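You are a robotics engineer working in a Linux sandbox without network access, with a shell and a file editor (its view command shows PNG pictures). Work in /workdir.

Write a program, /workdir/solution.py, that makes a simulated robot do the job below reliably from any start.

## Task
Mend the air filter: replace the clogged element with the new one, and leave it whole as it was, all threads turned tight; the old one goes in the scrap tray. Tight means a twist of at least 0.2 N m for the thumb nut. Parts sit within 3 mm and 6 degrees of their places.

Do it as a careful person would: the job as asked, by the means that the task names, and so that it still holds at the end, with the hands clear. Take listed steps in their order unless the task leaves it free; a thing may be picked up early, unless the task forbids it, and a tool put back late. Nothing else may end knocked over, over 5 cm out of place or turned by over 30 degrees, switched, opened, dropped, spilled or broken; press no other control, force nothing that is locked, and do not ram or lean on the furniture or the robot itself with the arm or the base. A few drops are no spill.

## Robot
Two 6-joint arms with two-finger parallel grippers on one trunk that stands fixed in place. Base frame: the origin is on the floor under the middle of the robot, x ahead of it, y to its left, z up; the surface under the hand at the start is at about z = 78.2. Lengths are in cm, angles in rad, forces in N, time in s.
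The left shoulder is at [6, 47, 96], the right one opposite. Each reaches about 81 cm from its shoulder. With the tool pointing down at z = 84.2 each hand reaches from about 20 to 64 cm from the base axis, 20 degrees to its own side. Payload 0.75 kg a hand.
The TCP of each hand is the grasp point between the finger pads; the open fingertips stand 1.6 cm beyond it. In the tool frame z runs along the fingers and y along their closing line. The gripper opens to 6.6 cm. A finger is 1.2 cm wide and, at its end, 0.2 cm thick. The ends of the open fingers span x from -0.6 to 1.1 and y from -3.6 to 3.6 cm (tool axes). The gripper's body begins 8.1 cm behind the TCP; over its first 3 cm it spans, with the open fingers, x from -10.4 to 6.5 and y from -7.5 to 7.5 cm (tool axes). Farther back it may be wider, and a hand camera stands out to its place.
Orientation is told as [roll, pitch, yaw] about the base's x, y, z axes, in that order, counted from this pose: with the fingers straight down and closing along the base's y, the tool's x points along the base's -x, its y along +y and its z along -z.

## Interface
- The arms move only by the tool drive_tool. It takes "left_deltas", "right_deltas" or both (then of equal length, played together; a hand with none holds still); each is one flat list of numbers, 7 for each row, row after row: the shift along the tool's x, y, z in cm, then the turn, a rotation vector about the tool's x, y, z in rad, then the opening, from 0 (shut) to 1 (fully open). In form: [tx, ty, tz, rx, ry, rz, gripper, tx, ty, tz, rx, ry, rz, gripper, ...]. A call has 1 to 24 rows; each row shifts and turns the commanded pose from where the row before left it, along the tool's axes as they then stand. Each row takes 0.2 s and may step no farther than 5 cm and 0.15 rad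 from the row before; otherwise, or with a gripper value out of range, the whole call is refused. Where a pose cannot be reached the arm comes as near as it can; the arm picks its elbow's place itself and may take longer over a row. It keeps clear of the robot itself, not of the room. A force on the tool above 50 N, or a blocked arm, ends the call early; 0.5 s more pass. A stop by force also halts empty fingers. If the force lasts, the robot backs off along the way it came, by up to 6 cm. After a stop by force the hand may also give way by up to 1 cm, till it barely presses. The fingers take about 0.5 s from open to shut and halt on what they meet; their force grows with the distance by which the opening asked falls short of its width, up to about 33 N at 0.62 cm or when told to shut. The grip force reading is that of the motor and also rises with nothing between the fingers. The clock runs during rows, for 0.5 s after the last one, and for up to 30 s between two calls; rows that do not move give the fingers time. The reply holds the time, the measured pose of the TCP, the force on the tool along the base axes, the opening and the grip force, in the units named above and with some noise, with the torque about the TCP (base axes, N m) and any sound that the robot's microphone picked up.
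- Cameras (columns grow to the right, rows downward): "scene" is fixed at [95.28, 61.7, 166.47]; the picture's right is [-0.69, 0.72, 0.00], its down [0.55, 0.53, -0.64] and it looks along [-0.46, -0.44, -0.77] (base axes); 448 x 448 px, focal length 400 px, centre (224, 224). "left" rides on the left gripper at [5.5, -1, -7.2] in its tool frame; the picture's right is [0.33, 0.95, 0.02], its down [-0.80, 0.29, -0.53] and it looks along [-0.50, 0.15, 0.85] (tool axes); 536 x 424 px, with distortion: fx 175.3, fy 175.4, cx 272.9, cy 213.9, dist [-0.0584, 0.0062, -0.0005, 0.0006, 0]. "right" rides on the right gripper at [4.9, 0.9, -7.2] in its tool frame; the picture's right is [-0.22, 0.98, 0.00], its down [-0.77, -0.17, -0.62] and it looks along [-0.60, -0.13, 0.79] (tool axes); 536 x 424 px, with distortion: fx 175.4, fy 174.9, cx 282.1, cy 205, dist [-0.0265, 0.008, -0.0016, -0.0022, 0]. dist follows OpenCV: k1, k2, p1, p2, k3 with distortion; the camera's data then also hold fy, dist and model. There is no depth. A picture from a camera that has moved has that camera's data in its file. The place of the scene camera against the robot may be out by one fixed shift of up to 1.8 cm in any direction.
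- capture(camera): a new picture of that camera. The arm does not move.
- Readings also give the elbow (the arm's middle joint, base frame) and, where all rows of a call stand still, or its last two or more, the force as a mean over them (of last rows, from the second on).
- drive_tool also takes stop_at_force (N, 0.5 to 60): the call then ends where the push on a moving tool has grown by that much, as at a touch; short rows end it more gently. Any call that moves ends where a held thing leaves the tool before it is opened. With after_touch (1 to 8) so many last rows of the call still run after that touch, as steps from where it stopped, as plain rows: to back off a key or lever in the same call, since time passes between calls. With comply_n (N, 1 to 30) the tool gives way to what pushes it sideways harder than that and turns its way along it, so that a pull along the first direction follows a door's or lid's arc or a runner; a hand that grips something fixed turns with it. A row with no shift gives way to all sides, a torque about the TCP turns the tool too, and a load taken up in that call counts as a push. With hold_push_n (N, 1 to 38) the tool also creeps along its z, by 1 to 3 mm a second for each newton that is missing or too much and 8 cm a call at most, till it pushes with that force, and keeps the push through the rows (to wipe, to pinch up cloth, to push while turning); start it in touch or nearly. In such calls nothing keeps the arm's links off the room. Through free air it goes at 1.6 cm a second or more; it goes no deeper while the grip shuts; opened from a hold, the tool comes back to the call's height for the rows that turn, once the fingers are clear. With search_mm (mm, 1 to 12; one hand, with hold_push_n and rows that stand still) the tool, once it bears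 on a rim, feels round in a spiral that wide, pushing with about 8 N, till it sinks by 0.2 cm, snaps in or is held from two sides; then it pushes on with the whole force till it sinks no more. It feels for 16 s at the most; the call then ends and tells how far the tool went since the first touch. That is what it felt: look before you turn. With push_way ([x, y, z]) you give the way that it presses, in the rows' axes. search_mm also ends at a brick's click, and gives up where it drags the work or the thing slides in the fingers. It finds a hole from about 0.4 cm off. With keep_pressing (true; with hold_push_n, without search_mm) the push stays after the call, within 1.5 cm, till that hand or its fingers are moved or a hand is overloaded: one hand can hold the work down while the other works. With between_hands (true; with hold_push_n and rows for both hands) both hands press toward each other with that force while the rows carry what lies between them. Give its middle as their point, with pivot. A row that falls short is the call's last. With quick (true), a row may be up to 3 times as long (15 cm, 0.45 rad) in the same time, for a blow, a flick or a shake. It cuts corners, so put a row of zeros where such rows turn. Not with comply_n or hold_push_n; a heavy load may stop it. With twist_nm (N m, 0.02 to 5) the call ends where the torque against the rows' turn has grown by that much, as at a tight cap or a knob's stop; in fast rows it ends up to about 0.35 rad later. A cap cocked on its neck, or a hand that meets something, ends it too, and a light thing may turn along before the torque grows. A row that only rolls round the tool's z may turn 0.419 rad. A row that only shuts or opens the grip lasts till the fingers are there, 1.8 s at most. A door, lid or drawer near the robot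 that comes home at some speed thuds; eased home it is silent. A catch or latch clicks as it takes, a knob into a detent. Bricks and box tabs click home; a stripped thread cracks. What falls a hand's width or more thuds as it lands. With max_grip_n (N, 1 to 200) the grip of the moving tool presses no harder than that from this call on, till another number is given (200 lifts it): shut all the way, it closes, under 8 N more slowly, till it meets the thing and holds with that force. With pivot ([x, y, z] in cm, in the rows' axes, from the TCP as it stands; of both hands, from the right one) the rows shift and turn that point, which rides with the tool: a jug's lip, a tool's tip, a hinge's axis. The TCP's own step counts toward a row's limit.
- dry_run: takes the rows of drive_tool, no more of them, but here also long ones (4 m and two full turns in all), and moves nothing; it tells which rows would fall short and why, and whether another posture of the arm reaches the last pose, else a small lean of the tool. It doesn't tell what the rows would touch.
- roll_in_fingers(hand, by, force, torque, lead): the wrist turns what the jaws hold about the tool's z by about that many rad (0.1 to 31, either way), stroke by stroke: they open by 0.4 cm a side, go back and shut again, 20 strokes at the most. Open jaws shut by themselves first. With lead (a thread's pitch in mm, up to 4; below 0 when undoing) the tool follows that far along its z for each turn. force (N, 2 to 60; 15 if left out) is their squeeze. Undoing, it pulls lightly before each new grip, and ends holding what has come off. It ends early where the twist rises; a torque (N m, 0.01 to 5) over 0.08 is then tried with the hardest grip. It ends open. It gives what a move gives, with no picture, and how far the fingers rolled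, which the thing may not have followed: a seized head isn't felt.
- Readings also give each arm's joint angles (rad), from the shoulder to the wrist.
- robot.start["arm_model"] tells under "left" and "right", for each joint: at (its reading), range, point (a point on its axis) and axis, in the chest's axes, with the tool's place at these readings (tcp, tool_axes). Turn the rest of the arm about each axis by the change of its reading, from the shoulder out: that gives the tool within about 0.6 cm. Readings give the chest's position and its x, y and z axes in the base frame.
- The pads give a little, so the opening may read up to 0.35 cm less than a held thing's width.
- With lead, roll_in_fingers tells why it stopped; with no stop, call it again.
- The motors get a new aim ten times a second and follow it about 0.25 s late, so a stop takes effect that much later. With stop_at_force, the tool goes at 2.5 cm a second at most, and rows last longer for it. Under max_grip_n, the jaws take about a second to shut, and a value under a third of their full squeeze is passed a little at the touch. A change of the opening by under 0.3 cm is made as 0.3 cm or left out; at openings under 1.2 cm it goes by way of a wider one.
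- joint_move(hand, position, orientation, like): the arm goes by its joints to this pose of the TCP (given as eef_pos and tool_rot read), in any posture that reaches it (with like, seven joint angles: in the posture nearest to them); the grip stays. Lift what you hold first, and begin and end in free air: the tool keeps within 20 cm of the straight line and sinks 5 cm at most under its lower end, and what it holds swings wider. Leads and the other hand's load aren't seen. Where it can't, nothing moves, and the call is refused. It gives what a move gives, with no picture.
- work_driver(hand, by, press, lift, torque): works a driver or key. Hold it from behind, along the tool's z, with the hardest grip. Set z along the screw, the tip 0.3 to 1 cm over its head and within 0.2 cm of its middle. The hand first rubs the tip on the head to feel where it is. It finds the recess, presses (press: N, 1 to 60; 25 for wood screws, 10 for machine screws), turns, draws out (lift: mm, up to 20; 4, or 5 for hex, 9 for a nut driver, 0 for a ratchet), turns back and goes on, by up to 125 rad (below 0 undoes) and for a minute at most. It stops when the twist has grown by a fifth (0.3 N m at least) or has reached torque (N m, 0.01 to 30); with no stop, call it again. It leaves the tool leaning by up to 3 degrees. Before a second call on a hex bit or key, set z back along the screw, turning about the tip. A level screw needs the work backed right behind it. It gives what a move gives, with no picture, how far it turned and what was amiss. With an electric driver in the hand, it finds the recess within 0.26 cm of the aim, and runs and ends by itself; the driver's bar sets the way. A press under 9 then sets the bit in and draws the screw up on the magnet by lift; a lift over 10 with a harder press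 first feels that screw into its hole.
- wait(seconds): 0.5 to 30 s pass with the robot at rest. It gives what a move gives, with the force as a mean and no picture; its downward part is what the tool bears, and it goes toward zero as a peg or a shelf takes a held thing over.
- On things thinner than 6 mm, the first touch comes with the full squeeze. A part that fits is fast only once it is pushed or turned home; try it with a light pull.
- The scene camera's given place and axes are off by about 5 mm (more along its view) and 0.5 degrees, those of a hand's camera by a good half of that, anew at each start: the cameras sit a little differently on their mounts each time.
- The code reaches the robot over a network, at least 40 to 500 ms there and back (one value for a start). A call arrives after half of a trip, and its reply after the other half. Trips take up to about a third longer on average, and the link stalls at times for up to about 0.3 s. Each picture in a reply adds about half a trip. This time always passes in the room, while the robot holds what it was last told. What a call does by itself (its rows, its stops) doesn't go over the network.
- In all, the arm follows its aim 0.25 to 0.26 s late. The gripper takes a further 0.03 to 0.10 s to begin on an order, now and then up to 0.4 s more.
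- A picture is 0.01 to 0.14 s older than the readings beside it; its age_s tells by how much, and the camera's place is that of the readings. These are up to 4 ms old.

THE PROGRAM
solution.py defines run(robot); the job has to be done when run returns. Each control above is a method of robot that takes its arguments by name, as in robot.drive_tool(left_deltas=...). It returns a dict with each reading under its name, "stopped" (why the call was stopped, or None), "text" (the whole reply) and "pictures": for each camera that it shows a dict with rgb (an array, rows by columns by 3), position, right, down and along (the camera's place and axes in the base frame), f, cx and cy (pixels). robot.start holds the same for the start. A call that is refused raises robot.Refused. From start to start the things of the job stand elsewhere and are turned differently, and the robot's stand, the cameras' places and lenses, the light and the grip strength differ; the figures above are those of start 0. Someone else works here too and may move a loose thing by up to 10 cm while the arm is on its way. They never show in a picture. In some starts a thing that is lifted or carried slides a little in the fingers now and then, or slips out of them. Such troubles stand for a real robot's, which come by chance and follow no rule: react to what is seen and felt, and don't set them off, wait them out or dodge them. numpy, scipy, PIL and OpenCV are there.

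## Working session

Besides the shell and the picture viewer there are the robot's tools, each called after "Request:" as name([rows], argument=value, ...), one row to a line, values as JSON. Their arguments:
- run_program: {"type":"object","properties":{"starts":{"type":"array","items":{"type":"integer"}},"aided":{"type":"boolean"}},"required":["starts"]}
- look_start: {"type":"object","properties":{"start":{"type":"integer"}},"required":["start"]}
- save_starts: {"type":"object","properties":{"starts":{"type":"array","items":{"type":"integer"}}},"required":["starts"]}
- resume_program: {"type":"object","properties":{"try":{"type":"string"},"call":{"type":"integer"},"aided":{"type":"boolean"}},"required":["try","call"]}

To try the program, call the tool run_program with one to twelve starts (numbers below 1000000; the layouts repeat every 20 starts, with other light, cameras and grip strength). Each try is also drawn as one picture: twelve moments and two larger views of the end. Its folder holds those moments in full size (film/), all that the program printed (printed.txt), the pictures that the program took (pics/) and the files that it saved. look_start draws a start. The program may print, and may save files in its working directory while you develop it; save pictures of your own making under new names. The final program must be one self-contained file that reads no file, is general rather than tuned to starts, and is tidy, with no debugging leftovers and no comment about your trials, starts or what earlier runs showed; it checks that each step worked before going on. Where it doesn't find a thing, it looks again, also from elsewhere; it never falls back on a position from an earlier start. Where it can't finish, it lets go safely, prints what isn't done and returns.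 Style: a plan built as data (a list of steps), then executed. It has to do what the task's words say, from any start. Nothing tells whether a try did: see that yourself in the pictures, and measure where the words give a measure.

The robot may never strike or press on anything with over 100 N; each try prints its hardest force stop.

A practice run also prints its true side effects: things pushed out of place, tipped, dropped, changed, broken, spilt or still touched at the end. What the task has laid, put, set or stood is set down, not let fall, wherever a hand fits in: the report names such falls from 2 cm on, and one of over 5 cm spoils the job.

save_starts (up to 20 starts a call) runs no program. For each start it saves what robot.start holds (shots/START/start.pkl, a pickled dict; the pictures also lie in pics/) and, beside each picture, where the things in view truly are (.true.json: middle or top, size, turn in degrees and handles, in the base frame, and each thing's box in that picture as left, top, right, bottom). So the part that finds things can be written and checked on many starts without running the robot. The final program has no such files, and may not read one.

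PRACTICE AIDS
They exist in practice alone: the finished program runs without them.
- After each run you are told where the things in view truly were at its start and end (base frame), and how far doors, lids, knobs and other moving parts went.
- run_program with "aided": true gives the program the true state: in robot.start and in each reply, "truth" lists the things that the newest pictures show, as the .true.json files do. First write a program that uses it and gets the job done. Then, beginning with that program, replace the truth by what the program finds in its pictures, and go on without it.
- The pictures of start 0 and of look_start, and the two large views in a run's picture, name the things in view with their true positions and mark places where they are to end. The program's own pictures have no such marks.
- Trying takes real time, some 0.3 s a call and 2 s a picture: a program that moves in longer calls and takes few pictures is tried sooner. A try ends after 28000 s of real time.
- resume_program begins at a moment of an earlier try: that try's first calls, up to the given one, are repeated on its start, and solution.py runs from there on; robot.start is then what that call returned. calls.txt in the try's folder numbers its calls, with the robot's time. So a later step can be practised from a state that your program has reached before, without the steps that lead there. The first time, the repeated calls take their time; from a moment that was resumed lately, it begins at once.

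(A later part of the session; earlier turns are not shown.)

```bash
cd /workdir && cat src/j_job.py src/f_things.py
```

```text
# ---------------------------------------------------------------- the job

ATTEMPTS = 14
STROKES = 16
STROKE = 2.65                               # the wrist rolls this far to either side
LEAST_THREAD = 0.46                         # the nut rises at least this far till it is free
NEARLY_HOME = 0.33
HOLD_DOWN = 18                              # N; keeps the light filter from turning along
TIGHT = 0.2                                 # N m


class Job(Handler):
    """The steps of the plan.  Each one is repeated until the pictures show that it worked."""

    def insist(self, part, attempt, done):
        """Try until done, looking for the part anew after each try and each mishap."""
        troubled = False
        for _ in range(ATTEMPTS):
            try:
                self.recover() if troubled else attempt()
                self.find(part)
                troubled = False
                if done():
                    return
            except (Failure, self.robot.Refused) as trouble:
                print(f'  {trouble}')
                troubled = True
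        raise DeadEnd(f'too many tries with the {part.name}')

    def back_off(self):
        """Stop pressing, and go straight up as far as the arm allows."""
        arm = self.arm
        if arm:
            arm.relax()
            if not self.held and arm.opening > 0.5:
                arm.set_grip(min(FULL_OPENING, arm.opening + 2.5))
            lowest = self.held.rims(arm.pose @ self.grip)[:, 2].min() if self.held else arm.pose[2, 3] - TIP
            rises = np.arange(1, self.scene.bench.height + TRAVEL_HEIGHT - lowest)
            arm.move_by(max([0] + [z for z in rises if np.isfinite(arm.strain(shifted(arm.aim, z * UP)))]) * UP, speed=4)
            self.check(None)

    def recover(self):
        self.back_off()
        self.find(self.scene.base)
        if self.held:
            self.deliver('bench')

    # steps
    def survey(self):
        """Calibrate the arms and find everything."""
        for last in (False, True):
            try:
                views = self.tour()
                for arm in self.arms:
                    mounts = np.array([inverse(view.tool) @ view.told for view in views if view.arm is arm])
                    arm.told_mount = pose(mounts[:, :3, 3].mean(0), Rotation.from_matrix(mounts[:, :3, :3]).mean().as_matrix())
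                bench = Bench()
                bench.survey(views, self.arms)
                self.scene = Scene(bench, views)
                break
            except Failure as trouble:
                if last:
                    raise DeadEnd(trouble)
        self.planner = Planner(self.scene)
        spare = self.scene.parts['new element']
        spare.pose = next(iter(self.scene.candidates(spare, views)), None)
        self.find(spare)

    def move(self, name, goal):
        """Carry a part to 'bench', 'scrap tray' or 'filter'."""
        part = self.scene.parts[name]

        def attempt():
            self.pick(part, goal)
            self.deliver(goal)

        self.insist(part, attempt, lambda: self.arrived(part, goal))

    def arrived(self, part, goal):
        scene = self.scene
        if goal == 'bench':
            return not scene.on_stud(part) and scene.base.distance(part.middle) > part.radius + 2 and part.tilt < 0.15
        if goal == 'scrap tray':
            self.find_tray()
            local = apply(inverse(scene.tray.pose), part.middle)
            return (abs(local) < np.r_[scene.tray.boxes[0, [1, 3]] - 1, part.height / 2 + 1]).all()
        off = part.middle - scene.on_axis(part.rest + part.height / 2)
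        return norm(off[:2]) < 0.26 and off[2] < 0.22 and part.tilt < (0.2 if part is scene.nut else 0.09)

    def deliveries(self, arm, part, grip, goal, spots):
        """Cost, tool pose and whether it is over the stud, for the goal or else a place on the way."""
        scene, planner = self.scene, self.planner
        if goal != 'bench':
            threaded = goal == 'filter'
            spot = scene.on_axis(part.rest) if threaded else apply(scene.tray.pose, 0.4 * UP)
            cost, tool = planner.placement(arm, part, grip, spot, threaded, (0,) if threaded else (0, 0.25, np.pi / 2))
            if np.isfinite(cost):
                return cost, tool, threaded
        tilts = (0, 0.2, 0.4, 0.8, 1.15, np.pi / 2, 2.2) if part.height < 1.5 * part.radius else (0, 0.2, 0.4, np.pi / 2)
        best = (np.inf, None, False)
        for extra, spot in spots:
            cost, tool = planner.placement(arm, part, grip, spot, False, tilts)
            best = min(best, (cost + extra + 8 * (goal != 'bench'), tool, False), key=first)
        return best

    def spots_for(self, arm, part, goal):
        end = self.scene.tray if goal == 'scrap tray' else self.scene.base
        nearest = min(self.arms, key=lambda each: norm(each.shoulder - end.pose[:3, 3]))
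        return list(self.planner.free_spots(part, {arm, nearest}))

    def pick(self, part, goal):
        best = (np.inf, None, None)
        for arm in sorted(self.arms, key=lambda each: norm(each.shoulder - part.middle)):
            spots = self.spots_for(arm, part, goal)
            for cost, tool, grip in sorted(self.planner.grasps(arm, part), key=first):
                cost += 0.3 * (arm is not self.arm)
                if cost < best[0]:
                    best = min(best, (cost + self.deliveries(arm, part, grip, goal, spots)[0], arm, tool), key=first)
        _, arm, tool = best
        if arm is None:
            raise Failure(f'no hand gets at the {part.name}')
        note('pick ' + arm.name, tool @ pose(axes=FINGERS_DOWN), best[0])  #DEV
        self.use(arm)
        self.take(part, tool)

    def deliver(self, goal):
        if goal == 'scrap tray':
            tray = copy.copy(self.scene.tray)
            tray.find(self.scene.bench, self.look(tray.pose[:3, 3], 20), self.scene.open)
            note('tray', tray.pose, tray.score)  #DEV
            if norm((tray.pose - self.scene.tray.pose)[:3, 3]) > 2.2:
                self.scene.tray.pose = tray.pose
        part = self.held
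        cost, tool, threaded = self.deliveries(self.arm, part, self.grip, goal, self.spots_for(self.arm, part, goal))
        if not np.isfinite(cost):
            raise DeadEnd(f'there is no room for the {part.name}')
        note('put', tool @ pose(axes=FINGERS_DOWN), cost)  #DEV
        self.thread_on(tool) if threaded else self.set_down(tool)

    def find_tray(self):
        scene = self.scene
        if not (scene.tray.find(scene.bench, self.look(scene.tray.pose[:3, 3], 19, (-2.1, 0, 2.1)), scene.open)
                or scene.tray.find(scene.bench, self.tour(), scene.open)):
            raise DeadEnd('the scrap tray is nowhere to be seen')
        note('tray', self.scene.tray.pose, self.scene.tray.score)  #DEV

    # the thumb nut
    def tool_on_axis(self, arm, height, spin=0.0, lean=0.0, shift=np.zeros(3)):
        """The pose that pinches the filter at this height."""
        pinch = self.scene.on_axis(height) + shift
        axes = hand_axes(arm.heading_to(pinch), lean, spin)
        return pose(pinch - axes @ PINCH, axes)

    def nut_tool(self, arm, spin=0.0, shift=np.zeros(3)):
        nut = self.scene.nut
        return self.tool_on_axis(arm, nut.seat + self.scene.proud(nut) + nut.hold[1], spin, shift=shift)

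    def within_reach(self):
        """Take up the arm that can turn the nut, sliding the filter a little nearer to it if need be."""
        scene, planner, bowl = self.scene, self.planner, self.scene.parts['bowl']
        whole = [scene.plate] + [part for part in scene.parts.values() if scene.on_stud(part)]
        others = [thing for thing in scene.things() if thing not in whole]
        sole = apply(scene.plate.pose, box_of_shifts((6.4, 4.8, 0), 1.6))
        options = []
        for arm, shift in itertools.product(self.arms, box_of_shifts((12, 12, 0), 0.75)):
            cost = 0.2 * norm(shift) + 0.25 * shift.any() + 3 * max(0, norm(shift) - 3.9)
            if np.isfinite(arm.strain(self.nut_tool(arm, shift=shift + 2.5 * UP))):
                room = min(np.min([thing.distance(sole + shift) for thing in others]), 1.5)
                cost += arm.strain(self.nut_tool(arm, shift=shift)) + 4 * (1.5 - room) * shift.any()
                options.append((cost, arm, shift))
        if not options:
            raise DeadEnd('the filter is out of reach')
        _, arm, shift = min(options, key=first)
        self.use(arm)
        if shift.any():
            tools = [self.tool_on_axis(arm, height, lean=lean) for height in (6, 7, 8) for lean in np.arange(0.3, 1.2, 0.1)]
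            tool = min(tools, key=lambda tool: planner.cost(arm, tool, 6, ignore=[bowl]) + 0.3 * tool[2, 3])
            note('shift', pose(shift) @ pose(axes=tool[:3, :3] @ FINGERS_DOWN), planner.cost(arm, tool, 6, ignore=[bowl]))  #DEV
            self.approach(bowl, tool, 6)
            self.shut_on(bowl, CARRYING_GRIP)
            self.check(arm.move_by(shift, speed=2.5, press=3) or arm.relax())
            self.check(arm.set_grip(FULL_OPENING) or arm.move_by(7 * UP, speed=6))
            scene.shift_filter(shift)
            self.find(scene.nut)

    def stroke(self, way, press, twist):
        """Grip the nut, press the filter down by it, twist, and look how high it then stands."""
        arm, nut = self.arm, self.scene.nut
        tool = self.nut_tool(arm, -way * STROKE)
        self.check(arm.descend(tool[2, 3]))
        arm.steer(PINCH, apply(tool, PINCH), 0.07)
        self.shut_on(nut, 200)
        self.check(arm.move_by(np.zeros(3), press=press))
        twist()
        if arm.opening < nut.hold[0]:
            raise Failure('the fingers slid off the thumb nut')
        self.check(arm.move_by(np.zeros(3)) or arm.set_grip(self.planner.opening_for(nut)))
        views = [arm.photo()]
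        if abs(arm.joints[5] + way * STROKE) < 1:
            self.check(arm.roll_to(0))
            views.append(arm.photo())
        self.check(arm.roll_to(-way * STROKE))
        if not self.scene.refit(nut, views + [arm.photo()]):
            raise Failure('the thumb nut is not where it was')

    def unscrew(self):
        """Turn the nut till it has risen through its thread and rises no more."""
        scene = self.scene
        self.find(scene.nut)
        heights = [scene.proud(scene.nut)]

        def free():
            return len(heights) > 3 and heights[-1] > LEAST_THREAD and heights[-1] - heights[-3] < 0.07

        def attempt():
            self.within_reach()
            self.approach(scene.nut, self.nut_tool(self.arm, STROKE), 2.5)
            for _ in range(STROKES):
                loose = heights[-1] > min(heights[0] + 0.14, NEARLY_HOME)
                self.stroke(-1, 4 if loose else HOLD_DOWN, lambda: self.check(self.arm.roll_to(-STROKE)))
                heights.append(scene.proud(scene.nut))
                note('proud', scene.nut.pose, heights[-1])  #DEV
                if free():
                    break
            self.check(self.arm.move_by(2 * UP))

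        self.insist(scene.nut, attempt, free)
        scene.nut.rest = scene.nut.seat + max(heights[-3:])

    def tighten(self):
        """Run the nut down its thread, and twist it home."""
        scene, idle, twists = self.scene, [0.1], [0.0]

        def roll_till_seated():
            for end in (0, STROKE - 0.4):
                if self.arm.roll_to(end, 0.6, twist_nm=0.75 * TIGHT) or self.arm.twist > np.median(idle) + 0.09:
                    return True
            return False

        def run_down():
            self.check(self.arm.roll_to(STROKE))
            idle.append(abs(self.arm.twist))

        def twist_home():
            """Turn on in short steps, and note the twist beyond the wrist's friction that came three times."""
            arm, felt = self.arm, [0.0] * 4
            if roll_till_seated():
                self.check(arm.move_by(np.zeros(3), press=HOLD_DOWN))
                for spin in arm.joints_for(arm.aim)[5] + np.arange(0.04, 0.75, 0.04):
                    self.check(arm.roll_to(spin))
                    felt = sorted(felt + [arm.twist - np.median(idle)])
                    note('thumb nut', pose([spin, arm.joints[5], np.median(idle)]), arm.twist - np.median(idle), 'twist')  #DEV
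                    if felt[-4] > 1.5 * TIGHT:
                        break
            twists.append(felt[-3])

        def tight():
            return twists[-1] > 1.1 * TIGHT and scene.proud(scene.nut) < NEARLY_HOME

        def attempt():
            self.within_reach()
            self.approach(scene.nut, self.nut_tool(self.arm, -STROKE), 2)
            for _ in range(STROKES):
                if scene.proud(scene.nut) > NEARLY_HOME:
                    self.stroke(1, 7, run_down)
                else:
                    self.stroke(1, HOLD_DOWN, twist_home)
                note('proud', scene.nut.pose, scene.proud(scene.nut))  #DEV
                if tight():
                    break
            self.check(self.arm.move_by(2.5 * UP))

        self.insist(scene.nut, attempt, tight)

    def withdraw(self):
        self.use(None)

    def let_go(self):
        """Put down what is held, on the spot if there is no better place, and take the hand away."""
        def on_the_spot():
            part = self.held
            drop = part.rims(part.pose)[:, 2].min() - self.scene.support(part.middle)
            self.arm.move_by(-drop * UP, speed=2.5, stop_at_force=12)
            self.release(3)

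        for step in (self.back_off, lambda: self.held and self.deliver('bench'), lambda: self.held and on_the_spot(),
                     self.back_off, self.withdraw):
            try:
                step()
            except (Failure, DeadEnd, self.robot.Refused) as trouble:
                print(f'  {trouble}')


PLAN = [
    ('find the filter, the new element and the tray', Job.survey),
    ('unscrew the thumb nut', Job.unscrew),
    ('lay the thumb nut aside', Job.move, 'thumb nut', 'bench'),
    ('lay the bowl aside', Job.move, 'bowl', 'bench'),
    ('lay the retainer aside', Job.move, 'retainer', 'bench'),
    ('put the clogged element in the scrap tray', Job.move, 'clogged element', 'scrap tray'),
    ('fit the new element', Job.move, 'new element', 'filter'),
    ('fit the retainer', Job.move, 'retainer', 'filter'),
    ('fit the bowl', Job.move, 'bowl', 'filter'),
    ('put the thumb nut on', Job.move, 'thumb nut', 'filter'),
    ('tighten the thumb nut', Job.tighten),
    ('take the hands clear', Job.withdraw),
]


def run(robot):
    job = Job(robot)
    for index, (what, step, *details) in enumerate(PLAN):
        print(what)
        try:
            step(job, *details)
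        except (Failure, DeadEnd, robot.Refused) as trouble:
            job.let_go()
            print(f'Stopped: {trouble}. Not done: ' + '; '.join(entry[0] for entry in PLAN[index:]))
            return
    print('The filter is mended.')


# ---------------------------------------------------------------- the things of this job

STUD_TOP = 12.75
ELEMENT = dict(drums=[(1.9, 0, 0.3), (1.8, 0.3, 4.9), (1.9, 4.9, 5.2)], bores=[(0.8, 0), (0.8, 5.2)],
               hold=(1.85, 3.7), seat=4.0, gates=[STUD_TOP, 5.2])
PARTS = {
    'base': dict(drums=[(3.4, 1.2, 4.6), (0.3, 4.6, STUD_TOP)], bores=[(3.0, 4.6)]),
    'clogged element': ELEMENT,
    'new element': ELEMENT,
    'retainer': dict(drums=[(2.0, 0, 0.45), (1.08, 0.45, 1.7)], bores=[(0.4, 0), (0.4, 1.7)],
                     hold=(1.08, 1.45), seat=9.2, gates=[STUD_TOP]),
    'bowl': dict(drums=[(2.78, 0, 7.1), (2.52, 7.1, 7.37)], bores=[(0.48, 7.37)],
                 hold=(2.8, 5.8), seat=4.0, gates=[5.6], glassy=True),
    'thumb nut': dict(drums=[(0.75, 0, 0.6), (1.46, 0.6, 1.5)], bores=[(0.38, 0), (0.38, 1.5)],
                      hold=(1.46, 1.05), seat=11.4, gates=[STUD_TOP]),
}
BASE_EDGES = dict(drums=[(0.3, 4.6, STUD_TOP)], bores=[(3.0, 4.6), (3.4, 4.6)])   # those that always show
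BLOCKS = {
    'leaflet': dict(boxes=[(-10 + 2 * k, 10, 0, 45, 3.6 * (k + 1)) for k in range(8)], level=0.3,
                    tone=(-0.15, -0.12, 0.8), leeway=(0.14, 0.17, 0.5), most_turn=0.5),
    'plate': dict(boxes=[(-6.3, 6.3, -4.8, 4.8, 1.15), (-6, 6, -1, 1, 3.2)], level=1.15,
                  tone=(-0.36, -0.16, 0), leeway=(0.2, 0.19, 0.6)),
    'board': dict(boxes=[(-5.5, 5.5, -4.5, 4.5, 0.9)], level=0.9,
                  tone=(0.1, 0.23, 0.35), leeway=(0.13, 0.2, 0.3)),
    'scrap tray': dict(boxes=[(-7.5, 7.5, -6, 6, 0.4), (-7.5, -7, -6, 6, 3), (7, 7.5, -6, 6, 3),
                              (-7.5, 7.5, -6, -5.5, 3), (-7.5, 7.5, 5.5, 6, 3)], level=2.2,
                       tone=(0.9, -0.1, -0.2), leeway=(0.48, 0.4, 1.0)),
}
```

```bash
cd /workdir && cat src/g_scene.py src/e_parts.py
```

```text
FIXED = 1e-4
STANDING = (0.5, 0.5, 0.01, FIXED, FIXED, FIXED, 0.02)
UPRIGHT = (0.5, 0.5, 0.5, FIXED, FIXED, FIXED, FIXED)
LOOSE = (0.5, 0.5, 0.4, 0.2, 0.2, 0.2, FIXED)
HELD = (0.3, 0.1, 0.3, 0.005, 0.1, 0.005, FIXED)


def convincing(part, score, strict=False):
    return score > (0.36 if not part.glassy else 0.31 if strict else 0.25)


class Scene:
    """Where the things are, and how to find them in pictures."""

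    def __init__(self, bench, views):
        self.bench = bench
        self.blocks = {name: Block(name, **kind) for name, kind in BLOCKS.items()}
        self.plate, self.tray = self.blocks['plate'], self.blocks['scrap tray']
        self.spots = bench.points(bench.cells)
        flat = cv2.morphologyEx(bench.bare.astype(np.uint8), cv2.MORPH_OPEN, disc(2 / CELL))
        patches = cv2.findContours(flat, cv2.RETR_EXTERNAL, cv2.CHAIN_APPROX_SIMPLE)[0]
        sure, likely = (cv2.fillConvexPoly(np.zeros_like(flat), cv2.convexHull(border), 1)
                        for border in (max(patches, key=cv2.contourArea), np.vstack(patches)))
        self.room = self.bare_room(sure > 0)
        self.open = np.ones(MAP_SHAPE, bool)
        leaflet = self.blocks['leaflet']
        if leaflet.find(bench, views, self.spots[..., 1] > 10):
            local = apply(inverse(leaflet.pose), self.spots)
            self.open = (local[..., 1] < 0) | (abs(local[..., 0]) > 10)
        self.top = self.open & (cv2.dilate(likely, disc(2 / CELL)) > 0)
        for block in (self.plate, self.tray):
            if not block.find(bench, views, self.open):
                raise Failure(f'the {block.name} is not to be seen')
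        self.blocks['board'].find(bench, views, self.open)
        self.scale, foot = self.measure_filter(views)
        self.parts = {name: Part(name, scale=self.scale, **kind) for name, kind in PARTS.items()}
        self.base, self.nut = self.parts['base'], self.parts['thumb nut']
        for part in self.parts.values():
            part.screens = [other for other in self.parts.values() if other is not part and not other.glassy]
            if part.name != 'new element':
                part.pose = shifted(foot, part.seat * UP)
        self.base_edges = Part('base', scale=self.scale, **BASE_EDGES)
        self.base_edges.screens = self.base.screens

    def measure_filter(self, views):
        """The whole filter's size and the pose of its foot."""
        drums = [drum for name in ('base', 'clogged element', 'retainer', 'thumb nut') for drum in PARTS[name]['drums']]
        foot, shifts = pose(self.plate.pose[:3, 3]), box_of_shifts((0.9, 0.9, 0), 0.15)
        models = {scale: Part('filter', drums, PARTS['base']['bores'], scale=scale)
                  for scale in np.arange(0.88, 1.1, 0.0125)}
        scale = max(models, key=lambda s: outline_scores(models[s], foot, views, shifts).max())
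        foot, size = fit_part(models[scale], foot, views, (1, 1, 0.1, FIXED, FIXED, FIXED, 0.01),
                              start=best_shift(models[scale], foot, views, shifts))
        return scale * size, foot

    def bare_room(self, top):
        """Per cell, how far it is to clutter, to a hose or, less a margin, to the bench's edge."""
        def distances(inside):
            return CELL * cv2.distanceTransform(inside.astype(np.uint8), cv2.DIST_L2, 5)

        dark = cv2.morphologyEx(self.bench.tones[..., 2], cv2.MORPH_BLACKHAT, disc(0.8 / CELL))
        around = box_of_shifts((3, 3, 0), CELL).reshape(49, 49, 3)
        lines = [np.uint8((abs(around @ rot_z(a)[0]) < 0.6 * CELL) & (norm(around) < 3)) for a in np.arange(0, np.pi, 0.1)]
        hoses = np.max([cv2.morphologyEx(dark, cv2.MORPH_OPEN, line) for line in lines], 0) > 1.5 * dark[top].mean()
        bare = cv2.morphologyEx(self.bench.bare.astype(np.uint8), cv2.MORPH_CLOSE, disc(0.6 / CELL)) > 0
        return np.minimum(distances(bare & ~hoses), distances(top) - 4)

    # what is known
    def things(self):
        return [thing for thing in (*self.blocks.values(), *self.parts.values()) if thing.pose is not None]

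    def support(self, point):
        return self.bench.height + max(block.height_under(point) for block in self.blocks.values()
                                       if block.pose is not None)

    def on_axis(self, height):
        return self.base.pose[:3, 3] + height * UP

    def on_stud(self, part):
        if part.pose is None:
            return False
        off = part.pose[:3, 3] - self.on_axis(self.base.height)
        return norm(off[:2]) < 0.8 and off[2] < -0.15 and part.tilt < 0.4

    def proud(self, part):
        """How far a part stands above its seat."""
        return part.pose[2, 3] - self.on_axis(part.seat)[2]

    def shift_filter(self, by):
        for part in [part for part in self.parts.values() if self.on_stud(part)]:
            part.pose = shifted(part.pose, by)
        self.plate.pose[:2, 3] = self.base.pose[:2, 3]

    def let_fall(self, part):
        """Take a part to have come down right below where it was."""
        if norm((part.middle - self.on_axis(0))[:2]) < 1:
            part.pose = pose(self.on_axis(part.seat))
        else:
            part.pose = pose(np.r_[part.middle[:2], self.support(part.middle)])

    # finding things near where they were
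    def refit_filter(self, views, reach=1.0):
        """Update the filter's place if the views show enough of its base about there."""
        model, before = self.base_edges, self.base.pose
        if sum(len(model.edges(view, before)[0]) for view in views) < 60:
            return False
        start = best_shift(model, before, views, box_of_shifts((reach, reach, 0), 0.125))
        found, _ = fit_part(model, start, views, STANDING)
        score = outline_score(model, found, views)
        note('filter', found, score, len(views))  #DEV
        if score > 0.44:
            self.shift_filter((found - before)[:3, 3] * [1, 1, 0])
        return score > 0.44

    def refit(self, part, views):
        """Update a part's pose if the views show it about where it is thought to be."""
        if self.on_stud(part) and not self.refit_filter(views):
            return False
        if part is self.base or part.glassy and self.on_stud(part) and len(views) == 1:
            return True
        guess = part.pose
        if len(views) == 1:
            options = [(guess, (1, 1, 0), STANDING, 1.0)]
        else:
            options = [(guess, (0.75, 0.75, 0.75), LOOSE, 0.93)]
            if part.tilt < 0.45:
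                options.append((pose(part.middle - part.height / 2 * UP), (0.75, 0.75, 0.75), UPRIGHT, 1.0))
        fits = []
        for at, reach, spread, favour in options:
            start = best_shift(part, at, views, box_of_shifts(reach, 0.125))
            found, _ = fit_part(part, start, views, spread, reaches=(4, 3, 2, 1.5, 1.5))
            fits.append((favour * outline_score(part, found, views), found))
        score, found = max(fits, key=first)
        note(part.name, found, score, len(views))  #DEV
        there = convincing(part, score, len(views) > 1)
        if there:
            part.pose = found
        return there

    def refit_held(self, part, views, tool):
        """The pose of a held part that may have slid or swung between the fingers, or None."""
        pinch, fits = apply(tool, PINCH), []
        shifts = box_of_shifts((1.5, 0, 1.5), 0.1) @ tool[:3, :3].T
        starts = [part.pose] + [
            best_shift(part, pose(pinch, turn(swing * tool[:3, 1])) @ shifted(part.pose, -pinch), views, shifts)
            for swing in np.linspace(-0.45, 0.45, 7)]
        for start in starts:
            found, _ = fit_part(part, start, views, HELD, axes=tool[:3, :3])
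            doubt = 0.03 * norm((found - part.pose)[:3, 3]) + 0.15 * norm((found - part.pose)[:3, 2])
            fits.append((outline_score(part, found, views) - doubt, found))
        score, found = max(fits, key=first)
        note(part.name, found, score, 'held')  #DEV
        return found if convincing(part, 1.15 * score) else None

    # finding things anywhere
    def search_filter(self, views):
        if not self.plate.find(self.bench, views, self.open):
            return False
        self.shift_filter((self.plate.pose[:3, 3] - self.base.pose[:3, 3]) * [1, 1, 0])
        return self.refit_filter(views, 2.5)

    def candidates(self, part, views, last=None):
        """The likeliest poses of a part, the best first; `last` is where it was last."""
        known = [other for other in self.parts.values() if other is not part and other.pose is not None]
        bodies = [rims for other in known for rims in other.rims(other.pose).reshape(len(other.drums), -1, 3)]
        if part.glassy:
            known += [self.plate, self.tray]
            bodies.append(self.plate.corners())
        views, fits = [view.without(bodies) for view in views], []
        for spot in self.blobs(part, views, last):
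            near = sorted((view for view in views if view.sees(view.project(spot[None]))[0]),
                          key=lambda view: norm(view.eye - spot))[:6]
            score, found = self.best_rest(part, spot, near)
            score *= len(near) / (len(near) + 2)
            if part.glassy and near and blueness_of_top(part, found, near) < -0.25:
                continue
            note(part.name, found, score, 'search %d' % len(near))  #DEV
            body = np.vstack([part.rims(found), apply(found, part.height / 2 * UP)])
            if convincing(part, 1.6 * score) and all(other.distance(body).min() > -0.7 for other in known):
                fits.append((-score, found))
                if convincing(part, score) and not part.glassy:
                    break
        return [found for _, found in sorted(fits, key=first)[:3]]

    def blobs(self, part, views, last):
        """Places where the views show something of the part's size that the map doesn't."""
        middle = part.height / 2 + 0.5
        votes = self.bench.votes(views, self.bench.changed, middle) ** (1 if part.glassy else 2)
        width = 0.5 * part.radius / CELL
        merit = (cv2.GaussianBlur(votes, (0, 0), width) - 0.8 * cv2.GaussianBlur(votes, (0, 0), 3 * width)) * self.top
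        if last is not None:
            merit /= 1 + (norm(self.spots - last) / 18) ** 2
        for _ in range(8):
            spot = self.bench.points(cv2.minMaxLoc(merit)[3], middle)
            merit *= norm((self.spots - spot)[..., :2]) > 3
            yield spot

    def best_rest(self, part, spot, views):
        """Score and pose of the way of lying near this spot that suits the views best."""
        shifts, rough = box_of_shifts((2.7, 2.7, 0), 0.3), []
        levels = {self.support(spot + aside) for aside in box_of_shifts((2, 2, 0), 2)}
        for tilt in np.linspace(0, np.pi, 9)[:5 if part.reversible else 9]:
            for heading in np.linspace(0, 2 * np.pi, int(16 * np.sin(tilt)) + 1, endpoint=False):
                axes = rot_z(heading) @ rot_y(tilt)
                at = pose(spot - axes[:, 2] * part.height / 2, axes)
                for level in sorted(levels)[:2]:
                    at = shifted(at, (level - part.rims(at)[:, 2].min()) * UP)
                    scores = outline_scores(part, at, views, shifts)
                    rough.append((scores.max(), shifted(at, shifts[scores.argmax()])))
        fits = [fit_part(part, at, views, LOOSE, reaches=(4, 3, 2, 1.5, 1.5))[0]
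                for _, at in sorted(rough, key=first)[-6:]]
        if part.glassy and views:
            fits = [max(at, part.flipped(at), key=lambda at: blueness_of_top(part, at, views)) for at in fits]
            fits = [fit_part(part, at, views, LOOSE)[0] for at in fits]
        return max(((outline_score(part, found, views), found) for found in fits), key=first)
# ---------------------------------------------------------------- round parts

class Part:
    """A round part: drums (radius, bottom, top) on one axis, and the mouths of bores (radius, height).

    Sizes are those of the full-size filter, times the scale found in the pictures.  The
    pose has its origin in the middle of the underside and its z along the axis.  `hold`
    is the radius and height at which it is gripped, `seat` its height in the filter, and
    `gates` are the heights at which it can catch on its way down there.
    """

    def __init__(self, name, drums, bores, hold=(0, 0), seat=0.0, gates=(), glassy=False, scale=1.0):
        self.name, self.glassy, self.pose = name, glassy, None
        self.drums, self.bores, self.hold, self.seat, self.gates = (
            scale * np.array(sizes, float) for sizes in (drums, bores, hold, seat, gates))
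        self.radius, _, self.height = self.drums.max(0)
        self.rest = self.seat               # the height to which it sinks by its own weight
        self.screens = []                   # the parts that may hide this one
        self.reversible = np.allclose(self.drums[:, 0], self.drums[::-1, 0])

    @property
    def middle(self):
        return apply(self.pose, [0, 0, self.height / 2])

    @property
    def lowest(self):
        return self.rims(self.pose)[:, 2].min()

    @property
    def tilt(self):
        return angle_between(self.pose[:3, 2], UP)

    def flipped(self, at):
        return at @ pose(self.height * UP, rot_y(np.pi))

    def rims(self, at):
        """Points round the drums' ends."""
        return apply(at, np.vstack([radius * circle(24) + z * UP for radius, *ends in self.drums for z in ends]))

    def distance(self, points):
        local = apply(inverse(self.pose), points)[..., None, :]
        radius, bottom, top = self.drums.T
        return np.maximum(norm(local[..., :2]) - radius, np.maximum(bottom - local[..., 2], local[..., 2] - top)).min(-1)

    def hides(self, points, eye, at, grown=0.0):
        """Which of these points the part, in pose `at`, hides from the eye."""
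        start = apply(inverse(at), points)
        way = apply(inverse(at), eye) - start
        rise = np.where(abs(way[..., 2]) < 1e-6, 1e-6, way[..., 2])
        nearest = -(start[..., :2] * way[..., :2]).sum(-1) / ((way[..., :2] ** 2).sum(-1) + 1e-9)
        hidden = np.zeros(start.shape[:-1], bool)
        for radius, bottom, top in self.drums + [grown, -grown, grown]:
            a, b = (bottom - start[..., 2]) / rise, (top - start[..., 2]) / rise
            enter, leave = np.maximum(np.minimum(a, b), 0), np.minimum(np.maximum(a, b), 1)
            passing = start[..., :2] + np.clip(nearest, enter, leave)[..., None] * way[..., :2]
            hidden |= (enter < leave) & (norm(passing) < radius)
        return hidden

    def outline(self, at, eye, spacing):
        """Points and tangents, in the part's own axes, of the edges that the eye can see."""
        local_eye, edges = apply(inverse(at), eye), []
        for radius, z in [(radius, z) for radius, *ends in self.drums for z in ends] + list(self.bores):
            count = int(2 * np.pi * max(radius, 1.5 if self.glassy else 0.6) / spacing)
            edges.append([radius * circle(count) + z * UP, np.cross(UP, circle(count))])
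        for (radius, bottom, top), side in itertools.product(self.drums, (1, -1)):
            if norm(local_eye[:2]) > 1.1 * radius:
                a = np.arctan2(local_eye[1], local_eye[0]) + side * np.arccos(radius / norm(local_eye[:2]))
                z = np.arange(bottom + spacing / 2, top - spacing / 4, spacing)[:, None]
                edges.append(np.broadcast_arrays(radius * rot_z(a)[:, 0] + z * UP, UP))
        edges = np.concatenate(edges, 1)
        return edges[:, ~self.hides(edges[0], local_eye, np.eye(4), -0.02)]

    def edges(self, view, at, spacing=0.2):
        """The outline's points in the part's axes, their pixels and their normals there."""
        local, tangents = self.outline(at, view.eye, spacing)
        pixels, ahead = view.project(apply(at, [local, local + 0.02 * tangents]))
        seen = view.sees(pixels)
        for other in self.screens:
            if other.pose is not None:
                seen &= ~other.hides(apply(at, local), view.eye, other.pose, -0.03)
        return local[seen], pixels[seen], (unit(ahead - pixels)[:, ::-1] * [1, -1])[seen]


def outline_scores(part, at, views, shifts, spacing=0.35):
    """How well the part's outline, moved by each of the shifts, lies on edges: 0 to 1."""
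    total, count = np.zeros(len(shifts)), 10
    for view in views:
        local, _, normals = part.edges(view, at, spacing)
        x, y = normals.T
        contrast = sample(view.contrast, view.project(apply(at, local) + shifts[:, None]))
        total += (contrast * np.c_[x * x - y * y, 2 * x * y]).sum((1, 2))
        count += len(local)
    return total / count


def outline_score(part, at, views):
    return float(outline_scores(part, at, views, np.zeros((1, 3)), 0.2)[0])


def blueness_of_top(part, at, views):
    """How blue the part's upper face looks: the glass is thickest at its closed end."""
    face = apply(at, np.vstack([share * part.radius * circle(16) for share in (0.4, 0.6, 0.8)]) + part.height * UP)
    colours = np.vstack([sample(view.image, view.project(face))[view.sees(view.project(face))] for view in views])
    return (np.log(colours + 8) @ [-1, 0, 1]).sum() / (len(colours) + 1)


def box_of_shifts(reach, step):
    axes = [step * np.arange(-round(r / step), round(r / step) + 1) for r in reach]
    return np.stack(np.meshgrid(*axes), -1).reshape(-1, 3)


def best_shift(part, at, views, shifts):
    scores = outline_scores(part, at, views, shifts)
    return shifted(at, shifts[scores.argmax()])


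def nearest_edges(view, pixels, normals, reach):
    """For each pixel, how far along its normal the likeliest edge lies, and its weight."""
    steps = np.arange(-reach - 1, reach + 1.01, 0.25)
    lines = pixels[:, None] + steps[None, :, None] * normals[:, None]
    aside = (normals[:, ::-1] * [1, -1])[:, None]
    profile = sum(sample(view.image, lines + k * aside) for k in (-1, 0, 1)) / 3
    strength = norm(profile[:, 6:] - profile[:, :-6]) / 1.5
    steps, inner = steps[4:-4], strength[:, 1:-1]
    peaks = (inner >= strength[:, :-2]) & (inner > strength[:, 2:]) & view.sees(lines[:, 4:-4])
    merit = peaks * np.sqrt(inner) * np.exp(-0.7 * (steps / reach) ** 2)
    best, rows = merit.argmax(1), np.arange(len(pixels))
    found = (inner * peaks)[rows, best]
    return steps[best], found ** 2 / (found ** 2 + 6 ** 2)


def fit_part(part, guess, views, spread, start=None, axes=np.eye(3), reaches=(3, 2, 1.5, 1.5)):
    """The pose near the guess that puts the part's outline on the pictures' edges.

    `spread` tells how far off the guess may be: shift and turn along `axes`, then size.
    Returns the pose and the factor by which the part seems larger than thought.
    """
    spread = np.array(spread, float)
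    middle = np.array([0, 0, part.height / 2])

    def posed(x):
        values = x * spread
        turned = turn(axes @ values[3:6]) @ guess[:3, :3]
        return pose(apply(guess, middle) + axes @ values[:3] - turned @ middle, turned), 1 + values[6]

    x = np.zeros(7)
    if start is not None:
        x[:3] = (apply(start, middle) - apply(guess, middle)) @ axes / spread[:3]
        x[3:6] = turn_vector(turn_onto(guess[:3, 2], start[:3, 2])) @ axes / spread[3:6]
    for reach in reaches:
        at, size = posed(x)
        found = []
        for view in views:
            local, _, normals = part.edges(view, at)
            if len(local) > 5:
                pixels = view.project(apply(at, local * size))
                offsets, weights = nearest_edges(view, pixels, normals, reach)
                found.append((view, local, pixels + offsets[:, None] * normals, normals, weights))
        if not found:
            break

        def misses(x):
            at, size = posed(x)
            return np.concatenate([((view.project(apply(at, local * size)) - target) * normals).sum(1)
                                   for view, local, target, normals, _ in found])

        trust = np.concatenate([item[4] for item in found])
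        slopes = np.array([(misses(x + 1e-3 * unit_step) - misses(x)) / 1e-3 for unit_step in np.eye(7)]).T
        for _ in range(4):
            miss = misses(x)
            weighted = slopes.T * trust / (1 + (miss / (0.35 * reach)) ** 2)
            x = x - np.linalg.solve(weighted @ slopes + np.eye(7), weighted @ miss + x)
    return posed(x)


# ---------------------------------------------------------------- square things

class Block:
    """A thing made of boxes (x from, x to, y from, y to, top) that stand on the bench.

    It is known by its outline and by its tone, give or take `leeway`, at the height `level`.
    """

    def __init__(self, name, boxes, level, tone, leeway, most_turn=np.pi / 2):
        self.name, self.boxes, self.level, self.most_turn = name, np.array(boxes, float), level, most_turn
        self.tone, self.leeway = np.float32(tone), np.float32(leeway)
        self.pose = None

    def beside(self, local):
        x, y = local[..., :1], local[..., 1:2]
        x0, x1, y0, y1, _ = self.boxes.T
        return np.maximum(np.maximum(x0 - x, x - x1), np.maximum(y0 - y, y - y1))

    def distance(self, points):
        local = apply(inverse(self.pose), points)
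        return np.maximum(self.beside(local), local[..., 2:] - self.boxes[:, 4]).min(-1)

    def corners(self):
        """Those of the first box."""
        x0, x1, y0, y1, top = self.boxes[0]
        return apply(self.pose, list(itertools.product((x0, x1), (y0, y1), (0, top))))

    def height_under(self, points):
        return ((self.beside(apply(inverse(self.pose), points)) < 0) * self.boxes[:, 4]).max(-1)

    def likeness(self, tones):
        squares = np.square((tones - self.tone) / self.leeway)
        return np.exp(-0.5 * (squares * squares).sum(-1))

    def find(self, bench, views, allowed):
        """Take the pose in the allowed cells where the tone best fills the outline, if any does."""
        votes = cv2.pyrDown(bench.votes(views, self.likeness, self.level))
        allowed, best = allowed[::2, ::2], 0.2
        found = None
        around = box_of_shifts((15, 15, 0), 2 * CELL).reshape(121, 121, 3)
        for yaw in np.arange(-self.most_turn, self.most_turn, 0.04):
            local = around @ rot_z(yaw)
            outside = self.beside(local).min(-1)
            weights = outside * np.exp(-0.5 * outside ** 2) * (abs(local[..., 1]) < 9)
            inner, outer = np.minimum(weights, 0), np.maximum(weights, 0)
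            scores = cv2.filter2D(votes, -1, inner / inner.sum() - outer / outer.sum()) * allowed
            _, score, _, cell = cv2.minMaxLoc(scores)
            if score > best:
                best, found = score, pose(bench.points(2 * np.array(cell)), rot_z(yaw))
        self.score = best  #DEV
        if found is not None:
            self.pose = found
        return found is not None
```

Request:
run_program(starts=[42,43,52,53,55,44,45,46], aided=true)

```text
start 42: the program ran to its end; ended at 1083 s after 806 calls; force stops 0; side effects: none; picture: runs/023_start42/film.png
truly, at the start (base frame, cm): air filter base middle [42.3, 2.9, 83.7], turned -104.0 degrees; new element middle [41.7, 21.7, 81.0], turned -153.0 degrees; element retainer middle [42.3, 2.9, 87.3], turned -104.0 degrees; filter bowl middle [42.3, 2.9, 85.0], turned -104.0 degrees; thumb nut middle [42.3, 2.9, 89.4], turned -104.0 degrees; clogged element middle [42.3, 2.9, 84.0], turned -104.0 degrees; scrap top [44.9, -18.4, 77.9], turned -98.0 degrees; scrap tray middle [44.9, -18.4, 79.0], turned -98.0 degrees; spares board middle [40.1, 19.7, 78.0], turned -89.0 degrees; used cotton swab middle [62.8, 17.1, 77.7], turned -84.0 degrees; airbrush needle stop middle [60.7, -32.1, 78.1], turned to 0.0 degrees (shut 0.0, open 360.0); air filter leaflet middle [41.4, 50.5, 91.0], turned -81.0 degrees; air hose middle [66.9, 7.0, 78.4]
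truly, at the end (base frame, cm): air filter base middle [42.1, 3.1, 83.7], turned -106.0 degrees; new element middle [42.1, 3.1, 84.0], turned 5.0 degrees; element retainer middle [42.1, 3.1, 87.3], turned -134.0 degrees; filter bowl middle [42.1, 3.2, 85.0], turned 126.0 degrees; thumb nut middle [42.1, 3.1, 89.4], turned 177.0 degrees; clogged element middle [45.1, -16.8, 80.4], turned -123.0 degrees; scrap top [44.9, -18.4, 77.9], turned -98.0 degrees; air filter leaflet middle [41.4, 50.5, 91.0], turned -81.0 degrees; spares board middle [40.1, 19.7, 78.0], turned -89.0 degrees; scrap tray middle [44.9, -18.4, 79.0], turned -98.0 degrees
truly, parts that move: airbrush needle stop turns from 0 (shut) to 360 (open) degrees: 0 at the start, 0 to 0 on the way, 0 at the end; paint mixer shaft turns from 0 (shut) to 360 (open) degrees: -0 at the start, -0 to -0 on the way, -0 at the end; airbrush air button slides from 0 (shut) to 2 (open) mm: -0 at the start, -0 to -0 on the way, -0 at the end
526   the bowl does not go over the stud
806 The filter is mended.

start 43: the program ran to its end; ended at 913 s after 613 calls; force stops 0; side effects: none; picture: runs/023_start43/film.png
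truly, at the start (base frame, cm): air filter base middle [37.9, 10.4, 84.7], turned -27.0 degrees; new element middle [39.0, 32.8, 82.0], turned 96.0 degrees; element retainer middle [37.9, 10.4, 88.2], turned -27.0 degrees; filter bowl middle [37.9, 10.4, 86.0], turned -27.0 degrees; thumb nut middle [37.9, 10.4, 90.2], turned -27.0 degrees; clogged element middle [37.9, 10.4, 84.9], turned -27.0 degrees; scrap top [41.9, -10.1, 79.1], turned -99.0 degrees; spares board middle [35.4, 31.7, 79.1], turned -75.0 degrees; scrap tray middle [41.9, -10.1, 80.2], turned -99.0 degrees; used cotton swab middle [64.4, 31.2, 78.8], turned -81.0 degrees; air hose middle [68.5, 22.1, 79.5]; airbrush needle stop middle [65.3, -18.0, 79.2], turned to 0.0 degrees (shut 0.0, open 360.0); mixing cup middle [60.4, 51.1, 80.7], turned -82.0 degrees; air filter leaflet middle [42.1, 65.3, 91.8], turned -78.0 degrees; airbrush middle [65.3, -24.5, 79.5], turned -78.0 degrees
truly, at the end (base frame, cm): air filter base middle [37.9, 10.4, 84.7], turned -27.0 degrees; new element middle [37.9, 10.5, 84.9], turned 165.0 degrees; element retainer middle [37.9, 10.4, 88.2], turned -78.0 degrees; filter bowl middle [37.9, 10.5, 86.0], turned -147.0 degrees; thumb nut middle [37.9, 10.4, 90.2], turned -71.0 degrees; clogged element middle [41.8, -9.4, 81.5], turned -2.0 degrees; scrap top [42.0, -10.2, 79.1], turned -99.0 degrees; spares board middle [35.4, 31.7, 79.1], turned -75.0 degrees; air filter leaflet middle [42.1, 65.3, 91.8], turned -78.0 degrees; scrap tray middle [42.0, -10.2, 80.2], turned -99.0 degrees
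truly, parts that move: airbrush needle stop turns from 0 (shut) to 360 (open) degrees: 0 at the start, 0 to 0 on the way, 0 at the end; airbrush air button slides from 0 (shut) to 2 (open) mm: -0 at the start, -0 to -0 on the way, -0 at the end
613 The filter is mended.

start 52: the program ran to its end; ended at 949 s after 634 calls; force stops 0; side effects: none; picture: runs/023_start52/film.png
truly, at the start (base frame, cm): air filter base middle [42.5, 1.5, 83.8], turned -117.0 degrees; new element middle [45.4, 30.2, 81.0], turned 35.0 degrees; element retainer middle [42.5, 1.5, 87.5], turned -117.0 degrees; filter bowl middle [42.5, 1.5, 85.2], turned -117.0 degrees; thumb nut middle [42.5, 1.5, 89.6], turned -117.0 degrees; clogged element middle [42.5, 1.5, 84.1], turned -117.0 degrees; scrap top [50.8, -15.1, 77.9], turned -80.0 degrees; spares board middle [43.3, 28.7, 78.0], turned -101.0 degrees; scrap tray middle [50.8, -15.1, 79.1], turned -80.0 degrees; used cotton swab middle [66.0, 27.5, 77.7], turned -82.0 degrees; air hose middle [70.0, 18.6, 78.4]; airbrush needle stop middle [65.4, -21.8, 78.1], turned to 0.0 degrees (shut 0.0, open 360.0); airbrush middle [65.2, -28.3, 78.4], turned -80.0 degrees
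truly, at the end (base frame, cm): air filter base middle [40.7, 3.6, 83.8], turned -117.0 degrees; new element middle [40.6, 3.7, 84.1], turned -22.0 degrees; element retainer middle [40.6, 3.7, 87.5], turned -64.0 degrees; filter bowl middle [40.7, 3.7, 85.2], turned -167.0 degrees; thumb nut middle [40.7, 3.6, 89.6], turned 119.0 degrees; clogged element middle [51.1, -15.1, 80.5], turned -140.0 degrees; scrap top [50.8, -15.1, 77.9], turned -80.0 degrees; spares board middle [43.3, 28.7, 78.0], turned -101.0 degrees; air filter leaflet middle [47.8, 63.7, 91.4], turned -87.0 degrees
truly, parts that move: airbrush needle stop turns from 0 (shut) to 360 (open) degrees: 0 at the start, 0 to 0 on the way, 0 at the end; airbrush air button slides from 0 (shut) to 2 (open) mm: -0 at the start, -0 to -0 on the way, -0 at the end; paint mixer shaft turns from 0 (shut) to 360 (open) degrees: -0 at the start, -0 to -0 on the way, -0 at the end
634 The filter is mended.

start 53: the program ran to its end; ended at 806 s after 608 calls; force stops 0; side effects: none; picture: runs/023_start53/film.png
truly, at the start (base frame, cm): air filter base middle [44.3, 3.3, 84.7], turned -112.0 degrees; new element middle [47.6, 24.3, 82.1], turned -74.0 degrees; element retainer middle [44.3, 3.3, 88.2], turned -112.0 degrees; filter bowl middle [44.3, 3.3, 86.0], turned -112.0 degrees; thumb nut middle [44.3, 3.3, 90.5], turned -56.0 degrees; clogged element middle [44.3, 3.3, 85.0], turned -112.0 degrees; scrap top [40.6, -27.2, 79.1], turned -94.0 degrees; spares board middle [47.4, 22.1, 79.2], turned -79.0 degrees; scrap tray middle [40.6, -27.2, 80.2], turned -94.0 degrees; air filter leaflet middle [49.9, 53.2, 92.2], turned -93.0 degrees; mixing cup middle [64.8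, 37.6, 80.8], turned -139.0 degrees; used cotton swab middle [68.0, 17.2, 78.9], turned -89.0 degrees; air hose middle [69.3, 7.5, 79.6]
truly, at the end (base frame, cm): air filter base middle [42.7, 5.5, 84.7], turned -132.0 degrees; new element middle [42.8, 5.5, 85.0], turned 68.0 degrees; element retainer middle [42.8, 5.5, 88.2], turned 128.0 degrees; filter bowl middle [42.8, 5.5, 86.0], turned -121.0 degrees; thumb nut middle [42.7, 5.5, 90.2], turned 24.0 degrees; clogged element middle [39.5, -26.6, 81.6], turned -180.0 degrees; scrap top [40.7, -27.1, 79.1], turned -94.0 degrees; scrap tray middle [40.7, -27.1, 80.2], turned -94.0 degrees; air filter leaflet middle [49.9, 53.2, 92.2], turned -93.0 degrees; spares board middle [47.4, 22.1, 79.2], turned -79.0 degrees
truly, parts that move: airbrush needle stop turns from 0 (shut) to 360 (open) degrees: 0 at the start, 0 to 0 on the way, 0 at the end; airbrush air button slides from 0 (shut) to 2 (open) mm: -0 at the start, -0 to -0 on the way, -0 at the end
608 The filter is mended.

start 55: the program ran to its end; ended at 957 s after 620 calls; force stops 0; side effects: none; picture: runs/023_start55/film.png
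truly, at the start (base frame, cm): air filter base middle [40.7, 8.1, 83.5], turned -113.0 degrees; new element middle [52.8, 21.3, 80.8], turned -116.0 degrees; element retainer middle [40.7, 8.1, 87.1], turned -113.0 degrees; filter bowl middle [40.7, 8.1, 84.8], turned -113.0 degrees; thumb nut middle [40.7, 8.1, 89.1], turned -113.0 degrees; clogged element middle [40.7, 8.1, 83.8], turned -113.0 degrees; scrap top [41.0, -15.6, 77.9], turned -114.0 degrees; scrap tray middle [41.0, -15.6, 78.9], turned -114.0 degrees; spares board middle [49.9, 23.3, 77.9], turned -125.0 degrees; air filter leaflet middle [54.3, 53.8, 90.7], turned -90.0 degrees; used cotton swab middle [69.1, 16.3, 77.7], turned -88.0 degrees; mixing cup middle [71.2, 39.9, 79.4], turned -114.0 degrees; air hose middle [68.6, 7.4, 78.3]; airbrush needle stop middle [63.9, -32.7, 78.0], turned to 0.0 degrees (shut 0.0, open 360.0)
truly, at the end (base frame, cm): air filter base middle [40.2, 8.8, 83.5], turned -135.0 degrees; new element middle [40.2, 8.8, 83.8], turned 175.0 degrees; element retainer middle [40.2, 8.8, 87.1], turned -150.0 degrees; filter bowl middle [40.2, 8.7, 84.8], turned 98.0 degrees; thumb nut middle [40.2, 8.8, 89.1], turned -140.0 degrees; clogged element middle [40.8, -15.6, 80.3], turned -165.0 degrees; scrap top [41.0, -15.6, 77.9], turned -114.0 degrees; air filter leaflet middle [54.3, 53.8, 90.7], turned -90.0 degrees; scrap tray middle [41.0, -15.6, 78.9], turned -114.0 degrees; spares board middle [49.9, 23.3, 77.9], turned -125.0 degrees
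truly, parts that move: airbrush needle stop turns from 0 (shut) to 360 (open) degrees: 0 at the start, 0 to 0 on the way, 0 at the end; airbrush air button slides from 0 (shut) to 2 (open) mm: -0 at the start, -0 to -0 on the way, -0 at the end
620 The filter is mended.

start 44: the program ran to its end; ended at 947 s after 614 calls; force stops 0; side effects: none; picture: runs/023_start44/film.png
truly, at the start (base frame, cm): air filter base middle [43.6, 1.5, 84.3], turned -127.0 degrees; new element middle [37.8, 23.5, 81.5], turned -38.0 degrees; element retainer middle [43.6, 1.5, 87.8], turned -127.0 degrees; filter bowl middle [43.6, 1.5, 85.6], turned -127.0 degrees; thumb nut middle [43.6, 1.5, 89.8], turned -127.0 degrees; clogged element middle [43.6, 1.5, 84.5], turned -127.0 degrees; scrap top [52.0, -17.4, 78.6], turned -101.0 degrees; spares board middle [42.5, 23.9, 78.6], turned -43.0 degrees; scrap tray middle [52.0, -17.4, 79.7], turned -101.0 degrees; used cotton swab middle [64.1, 21.2, 78.4], turned -79.0 degrees; air hose middle [67.2, 11.8, 79.1]
truly, at the end (base frame, cm): air filter base middle [41.6, 3.9, 84.3], turned -127.0 degrees; new element middle [41.5, 3.9, 84.5], turned -157.0 degrees; element retainer middle [41.6, 3.9, 87.8], turned -118.0 degrees; filter bowl middle [41.6, 3.8, 85.6], turned -103.0 degrees; thumb nut middle [41.6, 3.9, 89.8], turned -174.0 degrees; clogged element middle [52.0, -17.6, 81.1], turned -153.0 degrees; scrap top [52.0, -17.4, 78.6], turned -101.0 degrees; air filter leaflet middle [42.8, 56.3, 92.1], turned -81.0 degrees; spares board middle [42.5, 23.9, 78.6], turned -43.0 degrees
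truly, parts that move: airbrush needle stop turns from 0 (shut) to 360 (open) degrees: 0 at the start, 0 to 0 on the way, 0 at the end; airbrush air button slides from 0 (shut) to 2 (open) mm: -0 at the start, -0 to -0 on the way, -0 at the end
614 The filter is mended.

start 45: the program ran to its end; ended at 822 s after 596 calls; force stops 0; side effects: none; picture: runs/023_start45/film.png
truly, at the start (base frame, cm): air filter base middle [34.3, 11.6, 84.6], turned -112.0 degrees; new element middle [42.0, 24.1, 81.9], turned 45.0 degrees; element retainer middle [34.3, 11.6, 88.1], turned -112.0 degrees; filter bowl middle [34.3, 11.6, 85.9], turned -112.0 degrees; thumb nut middle [34.3, 11.6, 90.2], turned -86.0 degrees; clogged element middle [34.3, 11.6, 84.8], turned -112.0 degrees; scrap top [41.4, -13.0, 79.0], turned -83.0 degrees; spares board middle [39.6, 26.9, 79.1], turned -98.0 degrees; scrap tray middle [41.4, -13.0, 80.2], turned -83.0 degrees; air filter leaflet middle [42.5, 57.6, 92.2], turned -102.0 degrees; used cotton swab middle [62.2, 21.5, 78.8], turned -89.0 degrees
truly, at the end (base frame, cm): air filter base middle [34.3, 11.9, 84.6], turned -113.0 degrees; new element middle [34.3, 11.9, 84.8], turned 10.0 degrees; element retainer middle [34.3, 11.9, 88.1], turned -156.0 degrees; filter bowl middle [34.3, 11.9, 85.9], turned 109.0 degrees; thumb nut middle [34.3, 11.9, 90.1], turned 23.0 degrees; clogged element middle [41.4, -12.7, 81.5], turned -36.0 degrees; scrap top [41.4, -13.1, 79.0], turned -83.0 degrees; air filter leaflet middle [42.5, 57.6, 92.2], turned -102.0 degrees; spares board middle [39.5, 27.0, 79.1], turned -98.0 degrees; scrap tray middle [41.4, -13.1, 80.2], turned -83.0 degrees; airbrush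 middle [55.0, -33.8, 79.5], turned -87.0 degrees; airbrush needle stop middle [56.0, -27.4, 79.2], turned to 0.0 degrees (shut 0.0, open 360.0)
truly, parts that move: airbrush needle stop turns from 0 (shut) to 360 (open) degrees: 0 at the start, 0 to 0 on the way, 0 at the end; airbrush air button slides from 0 (shut) to 2 (open) mm: -0 at the start, -0 to -0 on the way, -0 at the end
186   the left arm stopped: stopped (left hand): the held thing left the tool; the commanded pose is now the measu
188   the thumb nut slipped out of the fingers
596 The filter is mended.

start 46: the program ran to its end; ended at 820 s after 589 calls; force stops 0; side effects: none; picture: runs/023_start46/film.png
truly, at the start (base frame, cm): air filter base middle [46.5, 6.6, 84.5], turned -63.0 degrees; new element middle [48.4, 24.0, 81.8], turned -82.0 degrees; element retainer middle [46.5, 6.6, 88.1], turned -63.0 degrees; filter bowl middle [46.5, 6.6, 85.8], turned -63.0 degrees; thumb nut middle [46.5, 6.6, 90.2], turned -63.0 degrees; clogged element middle [46.5, 6.6, 84.8], turned -63.0 degrees; scrap top [49.2, -16.4, 78.7], turned -77.0 degrees; scrap tray middle [49.2, -16.4, 79.7], turned -77.0 degrees; spares board middle [48.4, 22.9, 78.8], turned -86.0 degrees; air filter leaflet middle [41.3, 58.1, 92.4], turned -79.0 degrees; used cotton swab middle [67.9, 28.1, 78.5], turned -77.0 degrees
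truly, at the end (base frame, cm): air filter base middle [46.3, 6.7, 84.5], turned -63.0 degrees; new element middle [46.4, 6.8, 84.8], turned -134.0 degrees; element retainer middle [46.4, 6.7, 88.1], turned -57.0 degrees; filter bowl middle [46.4, 6.7, 85.8], turned 116.0 degrees; thumb nut middle [46.3, 6.7, 90.2], turned 86.0 degrees; clogged element middle [48.8, -15.2, 81.2], turned -31.0 degrees; scrap top [49.2, -16.4, 78.7], turned -77.0 degrees; air filter leaflet middle [41.3, 58.1, 92.4], turned -79.0 degrees; spares board middle [48.4, 22.9, 78.8], turned -86.0 degrees; scrap tray middle [49.2, -16.4, 79.7], turned -77.0 degrees
truly, parts that move: airbrush needle stop turns from 0 (shut) to 360 (open) degrees: 0 at the start, 0 to 0 on the way, 0 at the end; airbrush air button slides from 0 (shut) to 2 (open) mm: -0 at the start, -0 to -0 on the way, -0 at the end
589 The filter is mended.
```

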